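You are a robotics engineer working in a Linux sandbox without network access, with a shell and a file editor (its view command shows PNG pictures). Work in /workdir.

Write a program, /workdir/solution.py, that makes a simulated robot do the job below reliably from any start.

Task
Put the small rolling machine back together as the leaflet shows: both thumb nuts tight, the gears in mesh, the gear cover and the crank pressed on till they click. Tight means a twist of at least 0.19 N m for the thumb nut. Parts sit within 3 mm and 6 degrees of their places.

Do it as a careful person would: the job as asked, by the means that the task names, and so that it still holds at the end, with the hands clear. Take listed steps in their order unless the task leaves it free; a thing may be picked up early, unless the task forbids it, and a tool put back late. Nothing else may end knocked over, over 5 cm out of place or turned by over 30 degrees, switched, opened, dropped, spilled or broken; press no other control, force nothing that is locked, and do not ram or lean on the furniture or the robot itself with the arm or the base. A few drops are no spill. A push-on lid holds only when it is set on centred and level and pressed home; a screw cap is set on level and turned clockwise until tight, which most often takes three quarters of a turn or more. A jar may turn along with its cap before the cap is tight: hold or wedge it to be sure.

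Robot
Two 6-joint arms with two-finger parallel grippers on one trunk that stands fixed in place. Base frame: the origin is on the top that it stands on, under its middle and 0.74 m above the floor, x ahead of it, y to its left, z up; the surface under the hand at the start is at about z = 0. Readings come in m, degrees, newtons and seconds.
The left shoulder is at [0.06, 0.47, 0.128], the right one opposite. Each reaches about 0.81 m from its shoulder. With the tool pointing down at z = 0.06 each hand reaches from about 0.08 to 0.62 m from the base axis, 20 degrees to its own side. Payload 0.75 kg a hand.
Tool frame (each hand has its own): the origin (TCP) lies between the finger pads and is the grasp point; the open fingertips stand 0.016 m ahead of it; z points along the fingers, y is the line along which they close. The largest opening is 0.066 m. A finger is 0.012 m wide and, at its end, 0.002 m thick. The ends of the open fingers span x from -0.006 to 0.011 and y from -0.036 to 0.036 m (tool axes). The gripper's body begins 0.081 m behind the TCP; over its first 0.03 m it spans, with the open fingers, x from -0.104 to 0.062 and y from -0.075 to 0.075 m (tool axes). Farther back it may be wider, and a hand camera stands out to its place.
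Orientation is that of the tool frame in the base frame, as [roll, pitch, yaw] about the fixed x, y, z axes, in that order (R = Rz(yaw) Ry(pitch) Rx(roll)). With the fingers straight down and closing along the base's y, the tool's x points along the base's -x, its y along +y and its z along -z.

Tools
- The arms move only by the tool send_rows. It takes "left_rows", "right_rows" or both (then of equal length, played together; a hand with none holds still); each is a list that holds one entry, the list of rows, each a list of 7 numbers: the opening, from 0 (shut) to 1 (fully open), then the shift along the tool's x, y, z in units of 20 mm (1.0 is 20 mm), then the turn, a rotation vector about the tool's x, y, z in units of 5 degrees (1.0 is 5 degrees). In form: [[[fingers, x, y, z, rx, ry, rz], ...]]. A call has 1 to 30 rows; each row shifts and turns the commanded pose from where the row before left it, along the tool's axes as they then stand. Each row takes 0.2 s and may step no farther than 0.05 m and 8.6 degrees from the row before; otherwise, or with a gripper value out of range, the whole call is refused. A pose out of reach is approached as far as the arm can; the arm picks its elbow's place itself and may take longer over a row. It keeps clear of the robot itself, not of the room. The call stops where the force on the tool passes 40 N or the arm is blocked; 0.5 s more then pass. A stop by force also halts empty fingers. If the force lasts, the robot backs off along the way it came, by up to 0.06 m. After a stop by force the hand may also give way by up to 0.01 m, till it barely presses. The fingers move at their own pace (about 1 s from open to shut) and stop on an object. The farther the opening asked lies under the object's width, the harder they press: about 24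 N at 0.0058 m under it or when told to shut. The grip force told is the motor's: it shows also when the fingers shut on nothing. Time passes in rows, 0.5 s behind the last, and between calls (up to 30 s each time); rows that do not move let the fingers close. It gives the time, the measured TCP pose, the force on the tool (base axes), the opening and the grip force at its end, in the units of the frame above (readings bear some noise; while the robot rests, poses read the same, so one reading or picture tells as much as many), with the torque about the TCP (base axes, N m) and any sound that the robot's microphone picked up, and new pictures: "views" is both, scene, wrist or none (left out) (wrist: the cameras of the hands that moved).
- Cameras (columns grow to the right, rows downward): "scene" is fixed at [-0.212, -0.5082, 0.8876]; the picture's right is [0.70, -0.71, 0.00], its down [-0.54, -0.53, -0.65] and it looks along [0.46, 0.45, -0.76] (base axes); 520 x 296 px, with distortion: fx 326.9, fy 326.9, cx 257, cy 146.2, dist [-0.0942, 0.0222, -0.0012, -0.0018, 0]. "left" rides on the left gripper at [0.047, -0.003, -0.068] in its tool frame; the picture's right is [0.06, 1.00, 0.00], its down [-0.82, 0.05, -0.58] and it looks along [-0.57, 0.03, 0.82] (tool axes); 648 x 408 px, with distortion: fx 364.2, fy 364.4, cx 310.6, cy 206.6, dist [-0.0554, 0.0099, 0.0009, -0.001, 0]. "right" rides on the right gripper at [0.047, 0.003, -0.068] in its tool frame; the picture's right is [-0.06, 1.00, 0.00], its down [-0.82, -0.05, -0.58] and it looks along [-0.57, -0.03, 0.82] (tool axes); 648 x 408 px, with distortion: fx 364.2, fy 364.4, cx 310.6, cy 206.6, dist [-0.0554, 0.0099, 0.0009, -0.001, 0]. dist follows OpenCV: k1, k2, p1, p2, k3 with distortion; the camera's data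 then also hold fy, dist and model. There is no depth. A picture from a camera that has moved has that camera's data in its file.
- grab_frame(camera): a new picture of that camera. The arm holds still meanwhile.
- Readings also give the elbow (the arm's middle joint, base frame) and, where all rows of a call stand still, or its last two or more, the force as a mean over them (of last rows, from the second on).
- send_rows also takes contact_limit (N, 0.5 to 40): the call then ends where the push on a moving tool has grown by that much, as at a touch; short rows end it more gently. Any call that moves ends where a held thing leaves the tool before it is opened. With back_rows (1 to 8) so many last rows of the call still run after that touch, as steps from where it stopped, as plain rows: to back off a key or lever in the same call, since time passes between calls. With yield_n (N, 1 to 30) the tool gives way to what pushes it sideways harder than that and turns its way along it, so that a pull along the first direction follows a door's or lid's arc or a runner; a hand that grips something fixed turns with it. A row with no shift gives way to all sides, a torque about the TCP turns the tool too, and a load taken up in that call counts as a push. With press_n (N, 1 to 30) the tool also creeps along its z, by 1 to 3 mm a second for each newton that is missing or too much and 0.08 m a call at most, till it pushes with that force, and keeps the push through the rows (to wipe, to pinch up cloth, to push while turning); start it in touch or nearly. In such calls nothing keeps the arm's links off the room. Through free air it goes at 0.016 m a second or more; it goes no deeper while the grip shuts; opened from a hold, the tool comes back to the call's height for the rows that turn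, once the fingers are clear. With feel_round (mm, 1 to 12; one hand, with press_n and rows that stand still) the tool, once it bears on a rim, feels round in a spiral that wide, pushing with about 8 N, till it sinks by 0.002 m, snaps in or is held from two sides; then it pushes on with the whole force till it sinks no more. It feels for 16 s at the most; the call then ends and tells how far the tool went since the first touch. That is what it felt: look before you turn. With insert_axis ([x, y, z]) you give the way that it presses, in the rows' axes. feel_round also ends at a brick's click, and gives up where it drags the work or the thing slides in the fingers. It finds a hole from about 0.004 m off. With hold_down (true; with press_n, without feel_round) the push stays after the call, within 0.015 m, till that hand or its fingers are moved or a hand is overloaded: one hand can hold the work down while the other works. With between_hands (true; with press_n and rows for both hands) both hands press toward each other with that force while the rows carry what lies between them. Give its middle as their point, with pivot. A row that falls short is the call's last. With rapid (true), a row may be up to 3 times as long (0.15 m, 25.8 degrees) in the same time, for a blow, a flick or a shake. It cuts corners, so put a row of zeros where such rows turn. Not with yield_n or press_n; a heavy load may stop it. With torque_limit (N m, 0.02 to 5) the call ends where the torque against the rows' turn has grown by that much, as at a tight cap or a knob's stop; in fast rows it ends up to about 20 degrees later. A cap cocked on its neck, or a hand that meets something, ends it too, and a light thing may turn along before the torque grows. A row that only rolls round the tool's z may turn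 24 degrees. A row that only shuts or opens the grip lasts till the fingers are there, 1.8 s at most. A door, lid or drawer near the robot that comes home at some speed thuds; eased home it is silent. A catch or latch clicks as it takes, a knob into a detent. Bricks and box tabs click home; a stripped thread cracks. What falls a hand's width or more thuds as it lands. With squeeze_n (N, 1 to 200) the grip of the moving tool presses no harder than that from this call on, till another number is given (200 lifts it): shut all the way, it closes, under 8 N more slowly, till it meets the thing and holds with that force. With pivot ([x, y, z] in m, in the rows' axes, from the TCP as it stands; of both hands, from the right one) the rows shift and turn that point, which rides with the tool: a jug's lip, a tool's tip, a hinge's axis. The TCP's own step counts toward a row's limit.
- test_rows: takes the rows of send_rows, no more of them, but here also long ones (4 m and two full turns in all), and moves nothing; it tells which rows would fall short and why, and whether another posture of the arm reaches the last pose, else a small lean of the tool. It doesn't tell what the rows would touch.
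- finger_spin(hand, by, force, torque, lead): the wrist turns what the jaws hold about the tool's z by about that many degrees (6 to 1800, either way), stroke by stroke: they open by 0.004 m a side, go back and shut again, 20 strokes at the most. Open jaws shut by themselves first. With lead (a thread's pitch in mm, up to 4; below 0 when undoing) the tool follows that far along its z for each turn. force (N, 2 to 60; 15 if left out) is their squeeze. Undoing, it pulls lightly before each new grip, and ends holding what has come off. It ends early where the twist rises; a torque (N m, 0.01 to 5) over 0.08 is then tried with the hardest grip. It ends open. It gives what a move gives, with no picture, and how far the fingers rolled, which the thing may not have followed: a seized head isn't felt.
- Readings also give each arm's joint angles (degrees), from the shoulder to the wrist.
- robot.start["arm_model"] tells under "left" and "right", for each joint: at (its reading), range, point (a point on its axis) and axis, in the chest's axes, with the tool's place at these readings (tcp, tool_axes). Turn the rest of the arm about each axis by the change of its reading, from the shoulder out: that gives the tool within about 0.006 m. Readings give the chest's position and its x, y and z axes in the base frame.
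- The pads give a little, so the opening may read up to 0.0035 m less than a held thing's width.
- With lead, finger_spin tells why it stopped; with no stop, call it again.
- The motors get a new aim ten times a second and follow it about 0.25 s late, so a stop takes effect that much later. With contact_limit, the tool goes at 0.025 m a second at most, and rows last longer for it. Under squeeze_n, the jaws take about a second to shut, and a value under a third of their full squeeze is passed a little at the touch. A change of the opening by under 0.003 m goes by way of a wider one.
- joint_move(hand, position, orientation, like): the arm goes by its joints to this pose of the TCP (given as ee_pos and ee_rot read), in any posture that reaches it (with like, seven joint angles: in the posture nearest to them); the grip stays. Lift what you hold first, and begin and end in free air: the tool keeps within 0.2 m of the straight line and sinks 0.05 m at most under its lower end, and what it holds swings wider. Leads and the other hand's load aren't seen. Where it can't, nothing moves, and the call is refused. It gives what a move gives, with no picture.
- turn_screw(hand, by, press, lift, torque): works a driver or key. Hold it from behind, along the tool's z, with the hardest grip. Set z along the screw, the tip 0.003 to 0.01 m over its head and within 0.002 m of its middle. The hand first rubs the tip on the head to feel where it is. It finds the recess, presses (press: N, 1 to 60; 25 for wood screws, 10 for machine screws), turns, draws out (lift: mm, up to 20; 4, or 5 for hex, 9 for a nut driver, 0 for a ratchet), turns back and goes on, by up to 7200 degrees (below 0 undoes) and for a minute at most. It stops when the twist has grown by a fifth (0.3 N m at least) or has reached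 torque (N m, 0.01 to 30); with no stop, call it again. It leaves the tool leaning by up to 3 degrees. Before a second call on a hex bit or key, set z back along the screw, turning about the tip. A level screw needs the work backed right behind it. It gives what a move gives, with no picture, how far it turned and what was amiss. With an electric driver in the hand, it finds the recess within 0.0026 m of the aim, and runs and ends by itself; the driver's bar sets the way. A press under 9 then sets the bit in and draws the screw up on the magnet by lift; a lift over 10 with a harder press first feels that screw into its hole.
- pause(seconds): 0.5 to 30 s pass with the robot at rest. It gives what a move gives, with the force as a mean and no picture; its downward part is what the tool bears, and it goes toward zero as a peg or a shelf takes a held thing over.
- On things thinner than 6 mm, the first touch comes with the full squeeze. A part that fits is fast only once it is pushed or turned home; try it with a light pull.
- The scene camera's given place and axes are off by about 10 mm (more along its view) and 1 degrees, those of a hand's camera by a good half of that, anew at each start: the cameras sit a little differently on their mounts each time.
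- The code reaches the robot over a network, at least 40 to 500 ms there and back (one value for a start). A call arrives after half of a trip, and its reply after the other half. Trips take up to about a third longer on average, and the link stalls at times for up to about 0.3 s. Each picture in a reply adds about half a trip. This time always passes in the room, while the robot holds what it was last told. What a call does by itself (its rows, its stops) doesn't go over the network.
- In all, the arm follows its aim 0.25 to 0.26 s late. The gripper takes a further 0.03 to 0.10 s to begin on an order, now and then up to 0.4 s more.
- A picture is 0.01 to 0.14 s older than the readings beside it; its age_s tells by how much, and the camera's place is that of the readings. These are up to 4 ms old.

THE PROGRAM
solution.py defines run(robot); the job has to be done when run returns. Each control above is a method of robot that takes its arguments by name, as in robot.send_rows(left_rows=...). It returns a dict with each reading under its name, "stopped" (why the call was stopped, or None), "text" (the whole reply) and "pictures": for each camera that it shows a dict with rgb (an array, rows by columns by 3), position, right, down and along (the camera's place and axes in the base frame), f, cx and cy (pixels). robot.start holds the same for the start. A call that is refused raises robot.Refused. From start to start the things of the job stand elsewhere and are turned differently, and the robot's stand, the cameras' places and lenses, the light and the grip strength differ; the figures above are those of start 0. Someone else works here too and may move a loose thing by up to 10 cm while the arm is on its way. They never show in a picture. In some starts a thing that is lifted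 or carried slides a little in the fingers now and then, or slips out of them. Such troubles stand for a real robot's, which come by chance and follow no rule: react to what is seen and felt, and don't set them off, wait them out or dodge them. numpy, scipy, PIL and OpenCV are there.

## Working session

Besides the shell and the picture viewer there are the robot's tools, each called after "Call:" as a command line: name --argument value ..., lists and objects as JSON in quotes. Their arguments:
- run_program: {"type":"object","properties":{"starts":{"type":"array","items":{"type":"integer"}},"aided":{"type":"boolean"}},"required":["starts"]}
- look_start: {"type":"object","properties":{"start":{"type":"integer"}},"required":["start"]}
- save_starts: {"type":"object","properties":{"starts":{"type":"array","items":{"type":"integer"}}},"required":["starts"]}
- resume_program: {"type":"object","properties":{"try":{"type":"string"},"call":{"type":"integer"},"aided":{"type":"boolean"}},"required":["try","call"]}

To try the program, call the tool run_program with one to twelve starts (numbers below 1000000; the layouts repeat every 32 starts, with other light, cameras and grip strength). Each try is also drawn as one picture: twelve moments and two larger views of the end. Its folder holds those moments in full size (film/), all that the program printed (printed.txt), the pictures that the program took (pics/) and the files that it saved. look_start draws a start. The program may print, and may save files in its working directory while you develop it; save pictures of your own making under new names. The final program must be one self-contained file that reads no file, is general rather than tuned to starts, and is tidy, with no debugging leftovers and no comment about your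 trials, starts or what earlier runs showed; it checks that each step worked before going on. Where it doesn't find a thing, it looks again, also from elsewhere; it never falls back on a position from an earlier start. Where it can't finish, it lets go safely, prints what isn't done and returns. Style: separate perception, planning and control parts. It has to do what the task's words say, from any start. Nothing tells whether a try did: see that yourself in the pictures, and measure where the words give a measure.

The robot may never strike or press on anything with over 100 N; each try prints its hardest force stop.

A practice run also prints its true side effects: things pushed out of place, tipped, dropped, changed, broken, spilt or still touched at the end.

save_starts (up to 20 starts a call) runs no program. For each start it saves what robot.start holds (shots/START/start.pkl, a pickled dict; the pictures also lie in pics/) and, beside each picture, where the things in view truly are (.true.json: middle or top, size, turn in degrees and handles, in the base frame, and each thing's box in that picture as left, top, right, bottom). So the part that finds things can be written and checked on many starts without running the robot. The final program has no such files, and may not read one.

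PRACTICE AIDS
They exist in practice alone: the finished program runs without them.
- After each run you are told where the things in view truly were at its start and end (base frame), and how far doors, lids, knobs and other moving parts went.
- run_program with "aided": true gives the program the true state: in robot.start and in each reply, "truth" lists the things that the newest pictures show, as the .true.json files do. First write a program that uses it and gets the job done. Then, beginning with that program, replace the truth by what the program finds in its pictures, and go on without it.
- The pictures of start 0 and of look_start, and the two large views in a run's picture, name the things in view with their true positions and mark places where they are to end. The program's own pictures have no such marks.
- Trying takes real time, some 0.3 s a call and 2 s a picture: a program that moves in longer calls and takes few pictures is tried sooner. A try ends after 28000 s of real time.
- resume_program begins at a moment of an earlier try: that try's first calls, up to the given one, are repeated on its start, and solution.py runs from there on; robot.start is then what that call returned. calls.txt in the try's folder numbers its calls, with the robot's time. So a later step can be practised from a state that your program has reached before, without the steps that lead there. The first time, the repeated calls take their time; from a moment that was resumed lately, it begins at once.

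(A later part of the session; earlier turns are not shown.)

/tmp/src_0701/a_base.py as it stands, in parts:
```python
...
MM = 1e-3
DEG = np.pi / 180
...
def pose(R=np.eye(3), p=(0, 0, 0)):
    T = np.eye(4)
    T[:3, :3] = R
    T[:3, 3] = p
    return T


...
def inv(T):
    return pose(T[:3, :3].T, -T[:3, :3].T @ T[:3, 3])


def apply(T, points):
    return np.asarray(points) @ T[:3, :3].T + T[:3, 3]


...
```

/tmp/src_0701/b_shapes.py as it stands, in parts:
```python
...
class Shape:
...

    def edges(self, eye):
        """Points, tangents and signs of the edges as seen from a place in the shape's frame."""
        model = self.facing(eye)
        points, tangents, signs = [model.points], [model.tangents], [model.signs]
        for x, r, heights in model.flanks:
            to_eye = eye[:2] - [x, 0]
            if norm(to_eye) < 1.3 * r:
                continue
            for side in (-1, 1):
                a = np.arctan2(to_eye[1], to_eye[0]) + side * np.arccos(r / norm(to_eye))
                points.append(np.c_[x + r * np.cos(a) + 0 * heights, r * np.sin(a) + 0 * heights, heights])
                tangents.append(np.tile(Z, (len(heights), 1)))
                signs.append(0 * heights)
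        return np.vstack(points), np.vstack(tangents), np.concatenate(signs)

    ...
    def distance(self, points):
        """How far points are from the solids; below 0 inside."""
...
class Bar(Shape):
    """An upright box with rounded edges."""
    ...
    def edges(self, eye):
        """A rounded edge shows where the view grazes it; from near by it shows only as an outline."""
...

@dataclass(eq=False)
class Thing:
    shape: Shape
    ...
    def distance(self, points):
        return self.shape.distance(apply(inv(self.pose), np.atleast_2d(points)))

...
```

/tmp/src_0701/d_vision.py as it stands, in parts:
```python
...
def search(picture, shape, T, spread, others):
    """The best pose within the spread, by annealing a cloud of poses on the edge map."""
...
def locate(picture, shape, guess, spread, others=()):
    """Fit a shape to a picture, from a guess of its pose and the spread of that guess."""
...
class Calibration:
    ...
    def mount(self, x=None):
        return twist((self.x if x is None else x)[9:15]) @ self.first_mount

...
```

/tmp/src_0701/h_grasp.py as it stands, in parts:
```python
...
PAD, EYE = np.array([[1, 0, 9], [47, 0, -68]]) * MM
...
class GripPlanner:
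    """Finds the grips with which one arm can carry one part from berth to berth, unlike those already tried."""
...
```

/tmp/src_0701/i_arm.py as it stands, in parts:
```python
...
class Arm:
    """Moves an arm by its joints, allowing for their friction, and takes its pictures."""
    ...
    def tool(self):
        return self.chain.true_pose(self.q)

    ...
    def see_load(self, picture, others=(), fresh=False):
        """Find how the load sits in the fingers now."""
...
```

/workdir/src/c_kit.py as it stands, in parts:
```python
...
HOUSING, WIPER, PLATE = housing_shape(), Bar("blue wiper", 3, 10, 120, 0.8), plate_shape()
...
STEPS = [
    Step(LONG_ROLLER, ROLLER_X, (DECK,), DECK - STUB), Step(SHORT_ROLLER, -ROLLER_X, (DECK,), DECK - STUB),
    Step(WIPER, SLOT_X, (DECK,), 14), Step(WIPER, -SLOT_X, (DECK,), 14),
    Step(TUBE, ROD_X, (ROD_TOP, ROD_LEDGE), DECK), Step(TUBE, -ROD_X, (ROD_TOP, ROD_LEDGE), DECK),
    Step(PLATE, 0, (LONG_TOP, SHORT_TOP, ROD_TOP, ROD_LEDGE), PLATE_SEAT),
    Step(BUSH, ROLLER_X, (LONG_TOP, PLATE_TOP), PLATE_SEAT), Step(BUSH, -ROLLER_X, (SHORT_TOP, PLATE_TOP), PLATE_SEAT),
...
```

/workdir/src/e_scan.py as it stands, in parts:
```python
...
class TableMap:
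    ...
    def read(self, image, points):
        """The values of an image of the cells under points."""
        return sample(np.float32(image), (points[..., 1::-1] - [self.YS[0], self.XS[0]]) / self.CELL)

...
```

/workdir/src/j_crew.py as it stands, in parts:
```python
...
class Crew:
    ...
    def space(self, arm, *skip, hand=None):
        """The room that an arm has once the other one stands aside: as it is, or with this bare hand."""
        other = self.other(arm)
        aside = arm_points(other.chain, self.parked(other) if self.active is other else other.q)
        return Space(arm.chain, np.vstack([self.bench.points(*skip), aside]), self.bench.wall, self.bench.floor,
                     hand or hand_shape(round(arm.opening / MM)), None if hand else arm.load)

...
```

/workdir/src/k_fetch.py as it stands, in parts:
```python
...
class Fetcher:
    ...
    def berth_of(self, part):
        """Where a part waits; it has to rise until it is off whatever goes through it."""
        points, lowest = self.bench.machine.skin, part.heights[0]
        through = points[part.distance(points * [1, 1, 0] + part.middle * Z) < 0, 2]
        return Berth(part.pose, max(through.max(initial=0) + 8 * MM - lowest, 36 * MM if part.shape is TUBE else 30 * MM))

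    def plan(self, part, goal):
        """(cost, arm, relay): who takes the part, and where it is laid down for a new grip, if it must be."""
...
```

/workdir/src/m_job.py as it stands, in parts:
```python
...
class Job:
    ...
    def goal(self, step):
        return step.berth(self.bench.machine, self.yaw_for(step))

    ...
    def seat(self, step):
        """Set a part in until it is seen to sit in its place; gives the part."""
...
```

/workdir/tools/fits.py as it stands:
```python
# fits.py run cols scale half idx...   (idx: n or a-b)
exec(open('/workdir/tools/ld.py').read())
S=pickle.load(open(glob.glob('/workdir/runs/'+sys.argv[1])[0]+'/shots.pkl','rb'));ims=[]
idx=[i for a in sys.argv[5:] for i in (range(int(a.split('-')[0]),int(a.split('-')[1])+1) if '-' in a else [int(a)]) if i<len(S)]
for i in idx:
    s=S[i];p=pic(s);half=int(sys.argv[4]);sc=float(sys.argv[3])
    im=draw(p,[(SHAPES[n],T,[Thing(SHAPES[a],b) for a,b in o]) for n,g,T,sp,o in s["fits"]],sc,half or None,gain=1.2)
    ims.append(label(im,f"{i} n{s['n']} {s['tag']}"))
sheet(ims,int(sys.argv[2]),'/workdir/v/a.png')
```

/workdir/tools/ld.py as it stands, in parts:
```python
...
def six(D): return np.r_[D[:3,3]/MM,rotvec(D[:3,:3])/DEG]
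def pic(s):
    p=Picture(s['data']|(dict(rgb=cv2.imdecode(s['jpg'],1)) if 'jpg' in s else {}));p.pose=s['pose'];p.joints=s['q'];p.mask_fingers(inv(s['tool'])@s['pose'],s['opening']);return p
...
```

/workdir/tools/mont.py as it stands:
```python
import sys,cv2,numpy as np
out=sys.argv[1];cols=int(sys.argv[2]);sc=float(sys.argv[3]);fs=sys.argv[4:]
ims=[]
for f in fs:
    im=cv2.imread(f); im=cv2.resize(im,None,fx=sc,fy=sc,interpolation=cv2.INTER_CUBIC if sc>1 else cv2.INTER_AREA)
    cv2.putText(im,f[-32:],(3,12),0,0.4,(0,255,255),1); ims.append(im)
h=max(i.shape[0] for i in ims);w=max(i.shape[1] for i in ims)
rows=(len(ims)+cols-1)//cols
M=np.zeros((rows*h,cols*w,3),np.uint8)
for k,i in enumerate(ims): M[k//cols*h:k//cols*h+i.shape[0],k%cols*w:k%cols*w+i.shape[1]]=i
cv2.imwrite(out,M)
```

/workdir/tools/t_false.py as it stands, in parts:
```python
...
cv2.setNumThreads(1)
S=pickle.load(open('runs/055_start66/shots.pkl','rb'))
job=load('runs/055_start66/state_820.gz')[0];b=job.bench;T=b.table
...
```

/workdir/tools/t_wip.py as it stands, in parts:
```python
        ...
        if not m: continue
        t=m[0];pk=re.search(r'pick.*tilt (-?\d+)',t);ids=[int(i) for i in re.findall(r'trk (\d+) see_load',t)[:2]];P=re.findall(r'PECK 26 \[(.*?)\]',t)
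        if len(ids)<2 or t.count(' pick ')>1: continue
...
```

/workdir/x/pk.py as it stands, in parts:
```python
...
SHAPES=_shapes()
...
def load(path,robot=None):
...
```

```bash
cd /workdir && grep -n "STATE step 2 " -A22 runs/055_start66/log.txt | cut -c1-220; echo; grep -n "STATE step 2 " -A40 runs/055_start34/log.txt | cut -c1-200
```

```text
72:122 STATE step 2 blue wiper clock 204 wall 166 cpu 26
73-122 plans blue wiper ['1.3', 'inf']
74-122 plans blue wiper ['inf', 'inf', '8.8']
75-122 plans blue wiper ['4.4', 'inf']
76-122 plans blue wiper ['1.7', 'inf']
77-125    loc 40 sees blue wiper 0.91 119 [ 0.7  1.6  0.5  1.  -0.5  2.5]
78-128    loc 41 sees blue wiper 0.9 94 [-2.9 -1.6  0.4  0.   0.9 -0.1]
79-131 pick left blue wiper tilt 33 lean 1 [-0.23 -0.66 -0.04  0.05  0.47 -0.09] open 0.0191 22.0 [ 1.4 -0.4  3.7]
80-133    trk 42 see_load blue wiper 0.95 100 [-0.2 -0.   0.7 -0.   0.  -1.2]
81-135    trk 43 see_load blue wiper 0.85 100 [ 0.1 -0.  -0.1 -0.  -0.1 -0.1]
82-135    trk 43 see_machine machine2 0.84 123 [-0.4  1.3 -0.1  0.3  0.1  0.1]
83-139    hover [-0.63 -0.12 27.39 -0.03  0.32 -0.06] [-1.2  2.4 -0.8]
84-140    PECK 26 [ 0.96  0.32 22.5  -0.01 -0.09 -0.07] [ 0.7 -2.2  0. ]
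85-141    on [ 1.05  0.18 19.57  0.   -0.19 -0.12] [-0.2 -1.5 -0.5]
86-142    on [ 1.05  0.18 19.37  0.   -0.19 -0.12] [-1.4  0.9  1. ]
87-143    on [ 0.88  0.17 13.98 -0.07 -0.2  -0.1 ] [-1.4  2.1  0.5]
88-144    seat 3 [ 0.83  0.27 13.95  0.02 -0.29 -0.04] [-0.7  1.6  4.5]
89-146 NOTE setback Trouble('a pose is out of reach') @ joints_for:2041 < move:2048 < set_in:2974 < seat:2946
90-146 plans blue wiper ['inf', 'inf', 'inf']
91-146 plans blue wiper ['4.1', 'inf']
92-146 plans blue wiper ['1.9', '4.6']
93-146 plans blue wiper ['1.7', 'inf']
94-150    loc 44 sees blue wiper 0.77 61 [ 0.2  0.  -0.5 -0.1 -0.1 -0.1]

73:131 STATE step 2 blue wiper clock 232 wall 175 cpu 25
74-131 plans blue wiper ['1.2', 'inf']
75-131 plans blue wiper ['inf', 'inf', '8.8']
76-131 plans blue wiper ['4.3', 'inf']
77-131 plans blue wiper ['1.6', 'inf']
78-134    loc 41 sees blue wiper 0.93 119 [ 0.6  1.9  0.   1.3 -0.5  2.4]
79-137    loc 42 sees blue wiper 0.8 94 [-3.6 -1.9  1.   0.2  0.8 -0.7]
80-141 pick left blue wiper tilt 33 lean 1 [-0.81 -0.81  0.3   0.07 -0.24  0.01] open 0.0189 33.0 [ 1.  -1.6 -0.1]
81-143    trk 43 see_load blue wiper 0.92 60 [-3.3  0.1  0.6  0.   1.5 -1. ]
82-143 inspection [ -0.04 -29.97  25.  ] cost 2.94
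83-145    trk 44 see_load blue wiper 0.92 46 [ 0.1 -0.  -0.2  0.  -0.  -0. ]
84-145    trk 44 see_machine machine2 0.86 79 [-0.1  0.3  0.3 -0.1  0.1 -0.1]
85-151    hover [ 0.16 -0.52 29.07 -0.17 -0.06  0.21] [-0.3  1.9  0.5]
86-152    PECK 26 [ 1.13  0.29 25.49  0.1  -0.16  0.1 ] [-0.4 -2.1 10. ]
87-159    hover [ 0.79 -0.83 28.65 -0.17 -0.07  0.01] [ 0.6 -0.9 -0.3]
88-160    PECK 26 [ 0.83 -0.53 25.28 -0.07 -0.28 -0.07] [ 0.1 -2.1  7.2]
89-162    hover [ 0.09 -0.37 29.54  0.09  0.1   0.93] [-1.   2.7 -0.4]
90-163    PECK 26 [ 0.99 -0.25 25.28 -0.06 -0.32  0.92] [ 0.  -1.3  6.1]
91-165    hover [-0.11 -0.14 27.85 -0.18  0.06 -1.07] [ 0.4 -0.5 -0.5]
92-166    PECK 26 [ 0.48  0.21 25.37  0.01 -0.23 -0.92] [ 0.6 -3.2  8.7]
93-167 inspection [ -0.03 -30.03  25.  ] cost 2.98
94-169    trk 45 see_load blue wiper 0.96 60 [-0.   0.1 -0.1  0.1 -0.  -0.1]
95-169    trk 45 see_machine machine2 0.81 71 [ 0.1  0.1  0.3 -0.1 -0.  -0.1]
96-174    hover [-0.54 -0.02 28.72 -0.06  0.01  0.19] [-0.7  1.1 -1.1]
97-175    PECK 26 [-0.39  0.47 25.28 -0.05 -0.1   0.15] [ 0.6 -4.1  8.7]
98-181    hover [ 0.3  -0.82 28.39  0.03  0.01 -0.06] [-0.6 -0.6  0.5]
99-182    PECK 26 [ 1.38 -0.66 25.12  0.04 -0.3  -0.1 ] [ 0.9 -1.9  8.7]
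100-189    hover [-0.9   0.7  28.51  0.02  0.2  -0.07] [-0.6  0.9 -0.7]
101-190    PECK 26 [-0.83  0.68 25.16 -0.05 -0.02 -0.15] [ 1.1 -2.2  3.6]
102-195    hover [-0.49 -1.63 29.51 -0.05 -0.04  0.88] [ 0.  -1.5  0.4]
103-196    PECK 26 [-0.11 -0.79 25.64  0.05 -0.24  0.9 ] [ 0.  -0.4  2.1]
104-197    on [-0.3  -0.79 25.36  0.05 -0.14  0.89] [0.  0.9 5.1]
105-198 inspection [  0.01 -30.06  25.  ] cost 3.05
106-200    trk 46 see_load blue wiper 0.9 60 [-0.  -0.  -0.   0.   0.   0.1]
107-200    trk 46 see_machine machine2 0.89 76 [-0.5  0.2  0.2 -0.1  0.   0. ]
108-204    hover [ 0.7   0.76 28.11  0.22 -0.04 -0.72] [-1.2  2.  -1. ]
109-205    PECK 26 [-1.53  0.55 25.13  0.05  0.13 -1.06] [ 1.4 -0.6  7.5]
110-208    hover [-0.44  0.67 29.33  0.05 -0.01  0.07] [-0.6  1.1 -1.3]
111-209    PECK 26 [-1.75  0.37 25.02 -0.02 -0.12  0.11] [ 2.  -4.4  7.3]
112-212    hover [ 0.09 -1.35 28.8  -0.03 -0.21 -0.15] [-0.3  3.6 -1.5]
113-213    PECK 26 [ 1.03 -1.37 25.39 -0.02 -0.22 -0.22] [ 1.5 -2.1  5.9]
```

```bash
cd /workdir && awk '/STATE step 2 /,/STATE step 3 /' runs/055_start34/log.txt | grep "see_load\|seat\|NOTE" | cut -c1-130 | awk 'NR<=3 || NR%6==0' ; awk '/STATE step 2 /,/STATE step 3 /' runs/055_start34/log.txt | grep -B7 "seat 3" | cut -c1-130; python - <<'E'
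import pickle
s=pickle.load(open(sorted(__import__('glob').glob('/workdir/shots/*/start.pkl'))[0],'rb'));print(s['arm_model']['left']['range'])
E
python tools/fits.py 055_start34 3 2 150 42 43 44 >/dev/null; cp v/a.png v/b.png;  python tools/fits.py 055_start66 3 2 150 41 42 43 > /dev/null; python tools/mont.py v/c.png 1 1 v/b.png v/a.png
```

```text
143    trk 43 see_load blue wiper 0.92 60 [-3.3  0.1  0.6  0.   1.5 -1. ]
145    trk 44 see_load blue wiper 0.92 46 [ 0.1 -0.  -0.2  0.  -0.  -0. ]
169    trk 45 see_load blue wiper 0.96 60 [-0.   0.1 -0.1  0.1 -0.  -0.1]
242    trk 48 see_load blue wiper 0.93 46 [-0.3 -0.   0.1  0.   0.1  0.1]
353    trk 54 see_load blue wiper 0.9 60 [-0.   0.  -0.2 -0.   0.   0. ]
469    trk 59 see_load blue wiper 0.92 60 [-0.2  0.   0.  -0.   0.1  0.1]
592    trk 65 see_load blue wiper 0.92 60 [-0.   0.  -0.1 -0.  -0.   0. ]
741    trk 70 see_load blue wiper 0.96 60 [ 0.1  0.   0.   0.  -0.1  0. ]
872    trk 76 see_load blue wiper 0.89 60 [ 0.8  0.  -0.2 -0.  -0.1 -0. ]
888    trk 77 see_load blue wiper 0.94 60 [ 0.3  0.  -0.3 -0.  -0.1 -0. ]
888    trk 77 see_machine machine2 0.8 70 [ 0.  -0.   0.1 -0.1  0.  -0.2]
892    hover [-4.65  0.63 29.21 -0.07  0.07  0.15] [-2.2  2.3 -1.1]
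893    PECK 26 [-4.86  0.87 24.58 -0.06 -0.03  0.12] [-0.3 -2.5  6.9]
894    on [-4.05  0.69 19.14 -0.05 -0.14 -0.01] [-0.2 -1.1  0.8]
895    on [-4.33  0.73 16.84 -0.05 -0.14  0.02] [-0.6 -0.7  1.4]
896    on [-4.1   0.71 13.97 -0.04  0.06 -0.06] [-1.3  0.9  1. ]
897    seat 3 [-2.47  0.87 13.28  0.04  0.48  0.13] [-1.   5.3  3.3]
[[-175.0, 175.0], [-104.0, 70.0], [0.0, 0.0], [2.0, 178.0], [-175.0, 175.0], [-105.0, 126.0], [-175.0, 175.0]]
```

View /workdir/v/c.png

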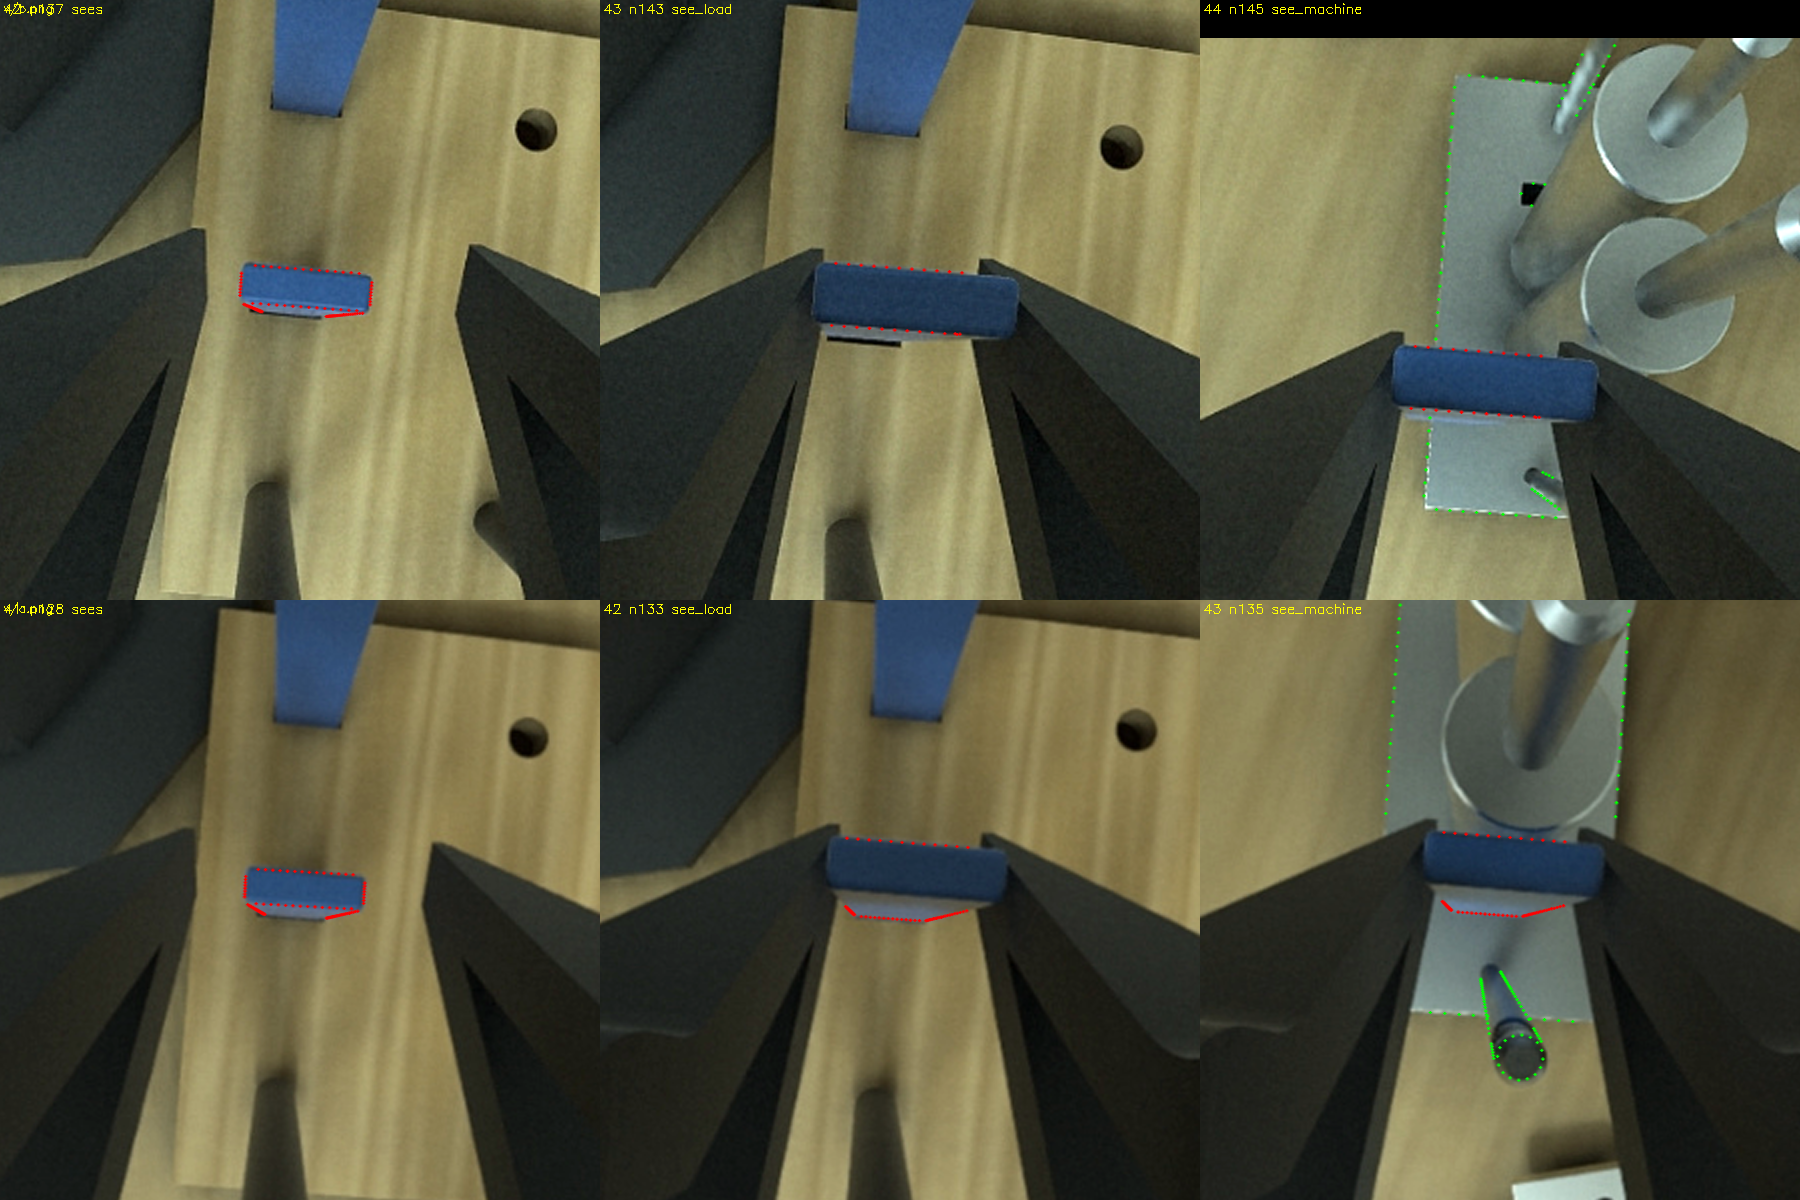

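```bash
cd /workdir && cat > /tmp/a.py <<'E'
exec(open('/workdir/tools/ld.py').read())
cv2.setNumThreads(1)
job=load('runs/055_start34/state_131.gz')[0];b=job.bench;F=job.fetcher;arm=job.crew.left
W=[p for p in b.parts if p.shape is WIPER];G=[job.goal(STEPS[2]),job.goal(STEPS[3])]
print(arm.mount[:3,3]/MM)
for w in W:
  for skip in ([],[x for x in W if x is not w]):
    for g in G:
        pl=GripPlanner(job.crew.space(arm,w,*skip),WIPER);al=pl.tools;o=[]
        for t in al:
            if abs(t[1])>50*DEG: continue
            pl.tools=[t];c,gr=pl.plan(F.berth_of(w),g)
            if gr: o.append((round(c,1),t[0].width,round(t[1]/DEG),round(WIPER.distance(apply(gr.tool,[EYE])*[1,1,0]+.05*Z)[0]/MM)))
        print((w.middle/MM).round(),len(skip),(g.pose[:2,3]/MM).round(),[tuple(map(float,x)) for x in sorted(o)[:8]])
E
python /tmp/a.py | cut -c1-400
```

```text
[ 46.48  -7.08 -63.95]
[172. 403.  66.] 0 [207.  92.] [(1.2, 20.0, 12.0, 23.0), (1.4, 20.0, 15.0, 19.0), (1.6, 20.0, 18.0, 14.0), (1.9, 20.0, 9.0, 27.0), (1.9, 20.0, 21.0, 10.0), (2.7, 20.0, 24.0, 5.0), (3.0, 20.0, 12.0, 27.0), (3.1, 20.0, -12.0, 55.0)]
[172. 403.  66.] 0 [191. 153.] [(1.6, 20.0, -12.0, 59.0), (1.9, 20.0, -15.0, 62.0), (2.2, 20.0, -12.0, 55.0), (2.4, 20.0, -18.0, 65.0), (2.7, 20.0, -15.0, 58.0), (3.0, 20.0, -21.0, 68.0), (3.1, 20.0, 12.0, 27.0), (3.2, 20.0, -18.0, 62.0)]
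[172. 403.  66.] 1 [207.  92.] [(1.2, 20.0, 12.0, 23.0), (1.4, 20.0, 15.0, 19.0), (1.6, 20.0, 18.0, 14.0), (1.9, 20.0, 9.0, 27.0), (1.9, 20.0, 21.0, 10.0), (2.7, 20.0, 24.0, 5.0), (3.0, 20.0, 12.0, 27.0), (3.1, 20.0, -12.0, 55.0)]
[172. 403.  66.] 1 [191. 153.] [(1.6, 20.0, -12.0, 59.0), (1.9, 20.0, -15.0, 62.0), (2.2, 20.0, -12.0, 55.0), (2.4, 20.0, -18.0, 65.0), (2.7, 20.0, -15.0, 58.0), (3.0, 20.0, -21.0, 68.0), (3.1, 20.0, 12.0, 27.0), (3.2, 20.0, -18.0, 62.0)]
[163. 343.  66.] 0 [207.  92.] [(4.3, 20.0, 33.0, 3.0), (4.8, 20.0, 27.0, 0.0), (6.7, 20.0, 30.0, -2.0), (7.6, 20.0, 33.0, 0.0)]
[163. 343.  66.] 0 [191. 153.] []
[163. 343.  66.] 1 [207.  92.] [(4.3, 20.0, 33.0, 3.0), (4.8, 20.0, 27.0, 0.0), (6.7, 20.0, 30.0, -2.0), (7.6, 20.0, 33.0, 0.0)]
[163. 343.  66.] 1 [191. 153.] []
```

```bash
cd /workdir && cat > /tmp/a.py <<'E'
exec(open('/workdir/tools/ld.py').read())
cv2.setNumThreads(1)
import re,inspect
src=open('src/b_shapes.py').read();a=src.index('    def edges(self, eye):\n        """A rounded');b=src.index('@dataclass(eq=False)\nclass Thing');import textwrap
code=textwrap.dedent(src[a:b])
for thr in ('0.7','0.62','0.55'):
  exec(code.replace('0.7',thr));Bar.edges=edges
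  for d in sorted(glob.glob('runs/05[345]_start34')+glob.glob('runs/05[345]_start66')+glob.glob('runs/05[0-5]_start2')+glob.glob('runs/055_start[36][57]')):
    S=pickle.load(open(d+'/shots.pkl','rb'));t=re.search(r'STATE step 2 .*?STATE',open(d+'/log.txt').read(),re.S)[0]
    ids=[int(i) for i in re.findall(r'trk (\d+) see_load',t)[:2]];seat=re.findall(r'PECK 26 \[(.*?)\]',t.split('seat 3')[0])
    class A: pass
    a=A();s=S[ids[0]];a.load=Thing(WIPER,inv(s['tool'])@s['fits'][0][1]);L0=a.load.pose;o=[]
    for j,i in enumerate(ids):
        s=S[i];a.tool=s['tool'];a.held=Thing(WIPER,a.tool@a.load.pose);n,g,T,sp,ot=s['fits'][0];p=pic(s)
        Arm.see_load(a,p,[Thing(SHAPES[x],y) for x,y in ot],j==0);f=locate(p,WIPER,a.tool@a.load.pose,sp[0]*.01)
        o.append('%s %.2f %d'%(six(inv(L0)@a.load.pose)[[0,2,4]].round(1),f.support,f.count))
    print(thr,d[5:],re.search(r'tilt (-?\d+)',t)[1],o,'old',six(inv(L0)@inv(s['tool'])@T)[[0,2,4]].round(1),'pecks',len(seat),'last',seat[-1][:12] if seat else '')
E
python /tmp/a.py | cut -c1-220
```

```text
0.7 053_start34 31 ['[-0.5  0.4  0. ] 0.91 44', '[-0.6  0.3  0. ] 0.84 44'] old [-5.3 -0.5  2. ] pecks 58 last -0.06  0.8  
0.7 054_start34 30 ['[ 0.3 -1.2  0. ] 0.86 44', '[ 0.2 -1.   0. ] 0.86 44'] old [-1.6 -1.3  0.7] pecks 79 last -4.65 -0.18 
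0.7 054_start66 30 ['[-0.2 -0.2 -0. ] 0.84 44', '[-0.2 -0.  -0. ] 0.75 44'] old [-6.6  0.4  2.8] pecks 98 last -2.67 -0.18 
0.7 055_start34 33 ['[-3.3  0.6  1.5] 0.92 60', '[-3.2  0.4  1.4] 0.93 60'] old [-3.2  0.4  1.4] pecks 111 last -4.86  0.87 
0.7 055_start35 18 ['[ 0.3  0.3 -0.1] 0.87 80', '[-4.6  1.5  2.6] 0.87 85'] old [-4.5  1.3  2.7] pecks 3 last -0.24 -0.18 
0.7 055_start37 10 ['[ 2.5 -1.6 -1.1] 0.88 85', '[ 2.4 -1.7 -1.1] 0.80 85'] old [ 2.4 -0.9 -1.2] pecks 1 last  1.    0.15 
0.7 055_start66 33 ['[-0.2  0.7  0. ] 0.94 100', '[-0.   0.6 -0.1] 0.84 100'] old [-0.   0.6 -0.1] pecks 1 last  0.96  0.32 
0.7 055_start67 18 ['[-0.1 -1.   0.1] 0.95 90', '[-0.2 -0.8  0.2] 0.80 90'] old [-0.3 -0.7  0.2] pecks 1 last -0.59 -0.16 
0.62 053_start34 31 ['[-4.9  0.4  2.1] 0.91 60', '[-5.1  0.5  2.2] 0.86 60'] old [-5.3 -0.5  2. ] pecks 58 last -0.06  0.8  
0.62 054_start34 30 ['[-3.4 -1.1  1.8] 0.88 62', '[-3.5 -0.9  1.8] 0.88 62'] old [-1.6 -1.3  0.7] pecks 79 last -4.65 -0.18 
0.62 054_start66 30 ['[-0.2 -0.   0. ] 0.75 47', '[-0.3  0.1  0. ] 0.74 47'] old [-6.6  0.4  2.8] pecks 98 last -2.67 -0.18 
0.62 055_start34 33 ['[-2.4  0.5  1.1] 0.88 60', '[-2.6  0.3  1.1] 0.89 60'] old [-3.2  0.4  1.4] pecks 111 last -4.86  0.87 
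0.62 055_start35 18 ['[ 0.3  0.3 -0.1] 0.84 85', '[-4.6  1.5  2.6] 0.87 87'] old [-4.5  1.3  2.7] pecks 3 last -0.24 -0.18 
0.62 055_start37 10 ['[ 2.5 -1.8 -1.1] 0.89 86', '[ 2.4 -1.8 -1.1] 0.81 86'] old [ 2.4 -0.9 -1.2] pecks 1 last  1.    0.15 
0.62 055_start66 33 ['[-0.2  0.5  0. ] 0.96 114', '[-0.   0.4 -0.1] 0.86 114'] old [-0.   0.6 -0.1] pecks 1 last  0.96  0.32 
0.62 055_start67 18 ['[-0.1 -1.   0.1] 0.95 90', '[-0.2 -0.8  0.2] 0.80 90'] old [-0.3 -0.7  0.2] pecks 1 last -0.59 -0.16 
0.55 053_start34 31 ['[-0.7  0.3  0.1] 0.87 47', '[-0.8  0.4  0.1] 0.83 47'] old [-5.3 -0.5  2. ] pecks 58 last -0.06  0.8  
0.55 054_start34 30 ['[-3.2 -1.2  1.7] 0.85 62', '[-3.3 -0.9  1.7] 0.90 62'] old [-1.6 -1.3  0.7] pecks 79 last -4.65 -0.18 
0.55 054_start66 30 ['[-6.2 -0.1  2.9] 0.87 64', '[-6.2  0.1  2.9] 0.78 64'] old [-6.6  0.4  2.8] pecks 98 last -2.67 -0.18 
0.55 055_start34 33 ['[-2.4  0.5  1.1] 0.88 60', '[-2.6  0.3  1.1] 0.89 60'] old [-3.2  0.4  1.4] pecks 111 last -4.86  0.87 
0.55 055_start35 18 ['[0.3 0.4 0.1] 0.92 83', '[-4.5  0.6  2.8] 0.90 86'] old [-4.5  1.3  2.7] pecks 3 last -0.24 -0.18 
0.55 055_start37 10 ['[ 2.5 -1.8 -1.1] 0.89 86', '[ 2.4 -1.8 -1.1] 0.81 86'] old [ 2.4 -0.9 -1.2] pecks 1 last  1.    0.15 
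0.55 055_start66 33 ['[-0.2  0.5  0. ] 0.96 114', '[-0.   0.4 -0.1] 0.86 114'] old [-0.   0.6 -0.1] pecks 1 last  0.96  0.32 
0.55 055_start67 18 ['[-0.1 -0.8  0.1] 0.80 104', '[-0.2 -0.7  0.1] 0.85 103'] old [-0.3 -0.7  0.2] pecks 1 last -0.59 -0.16 
```

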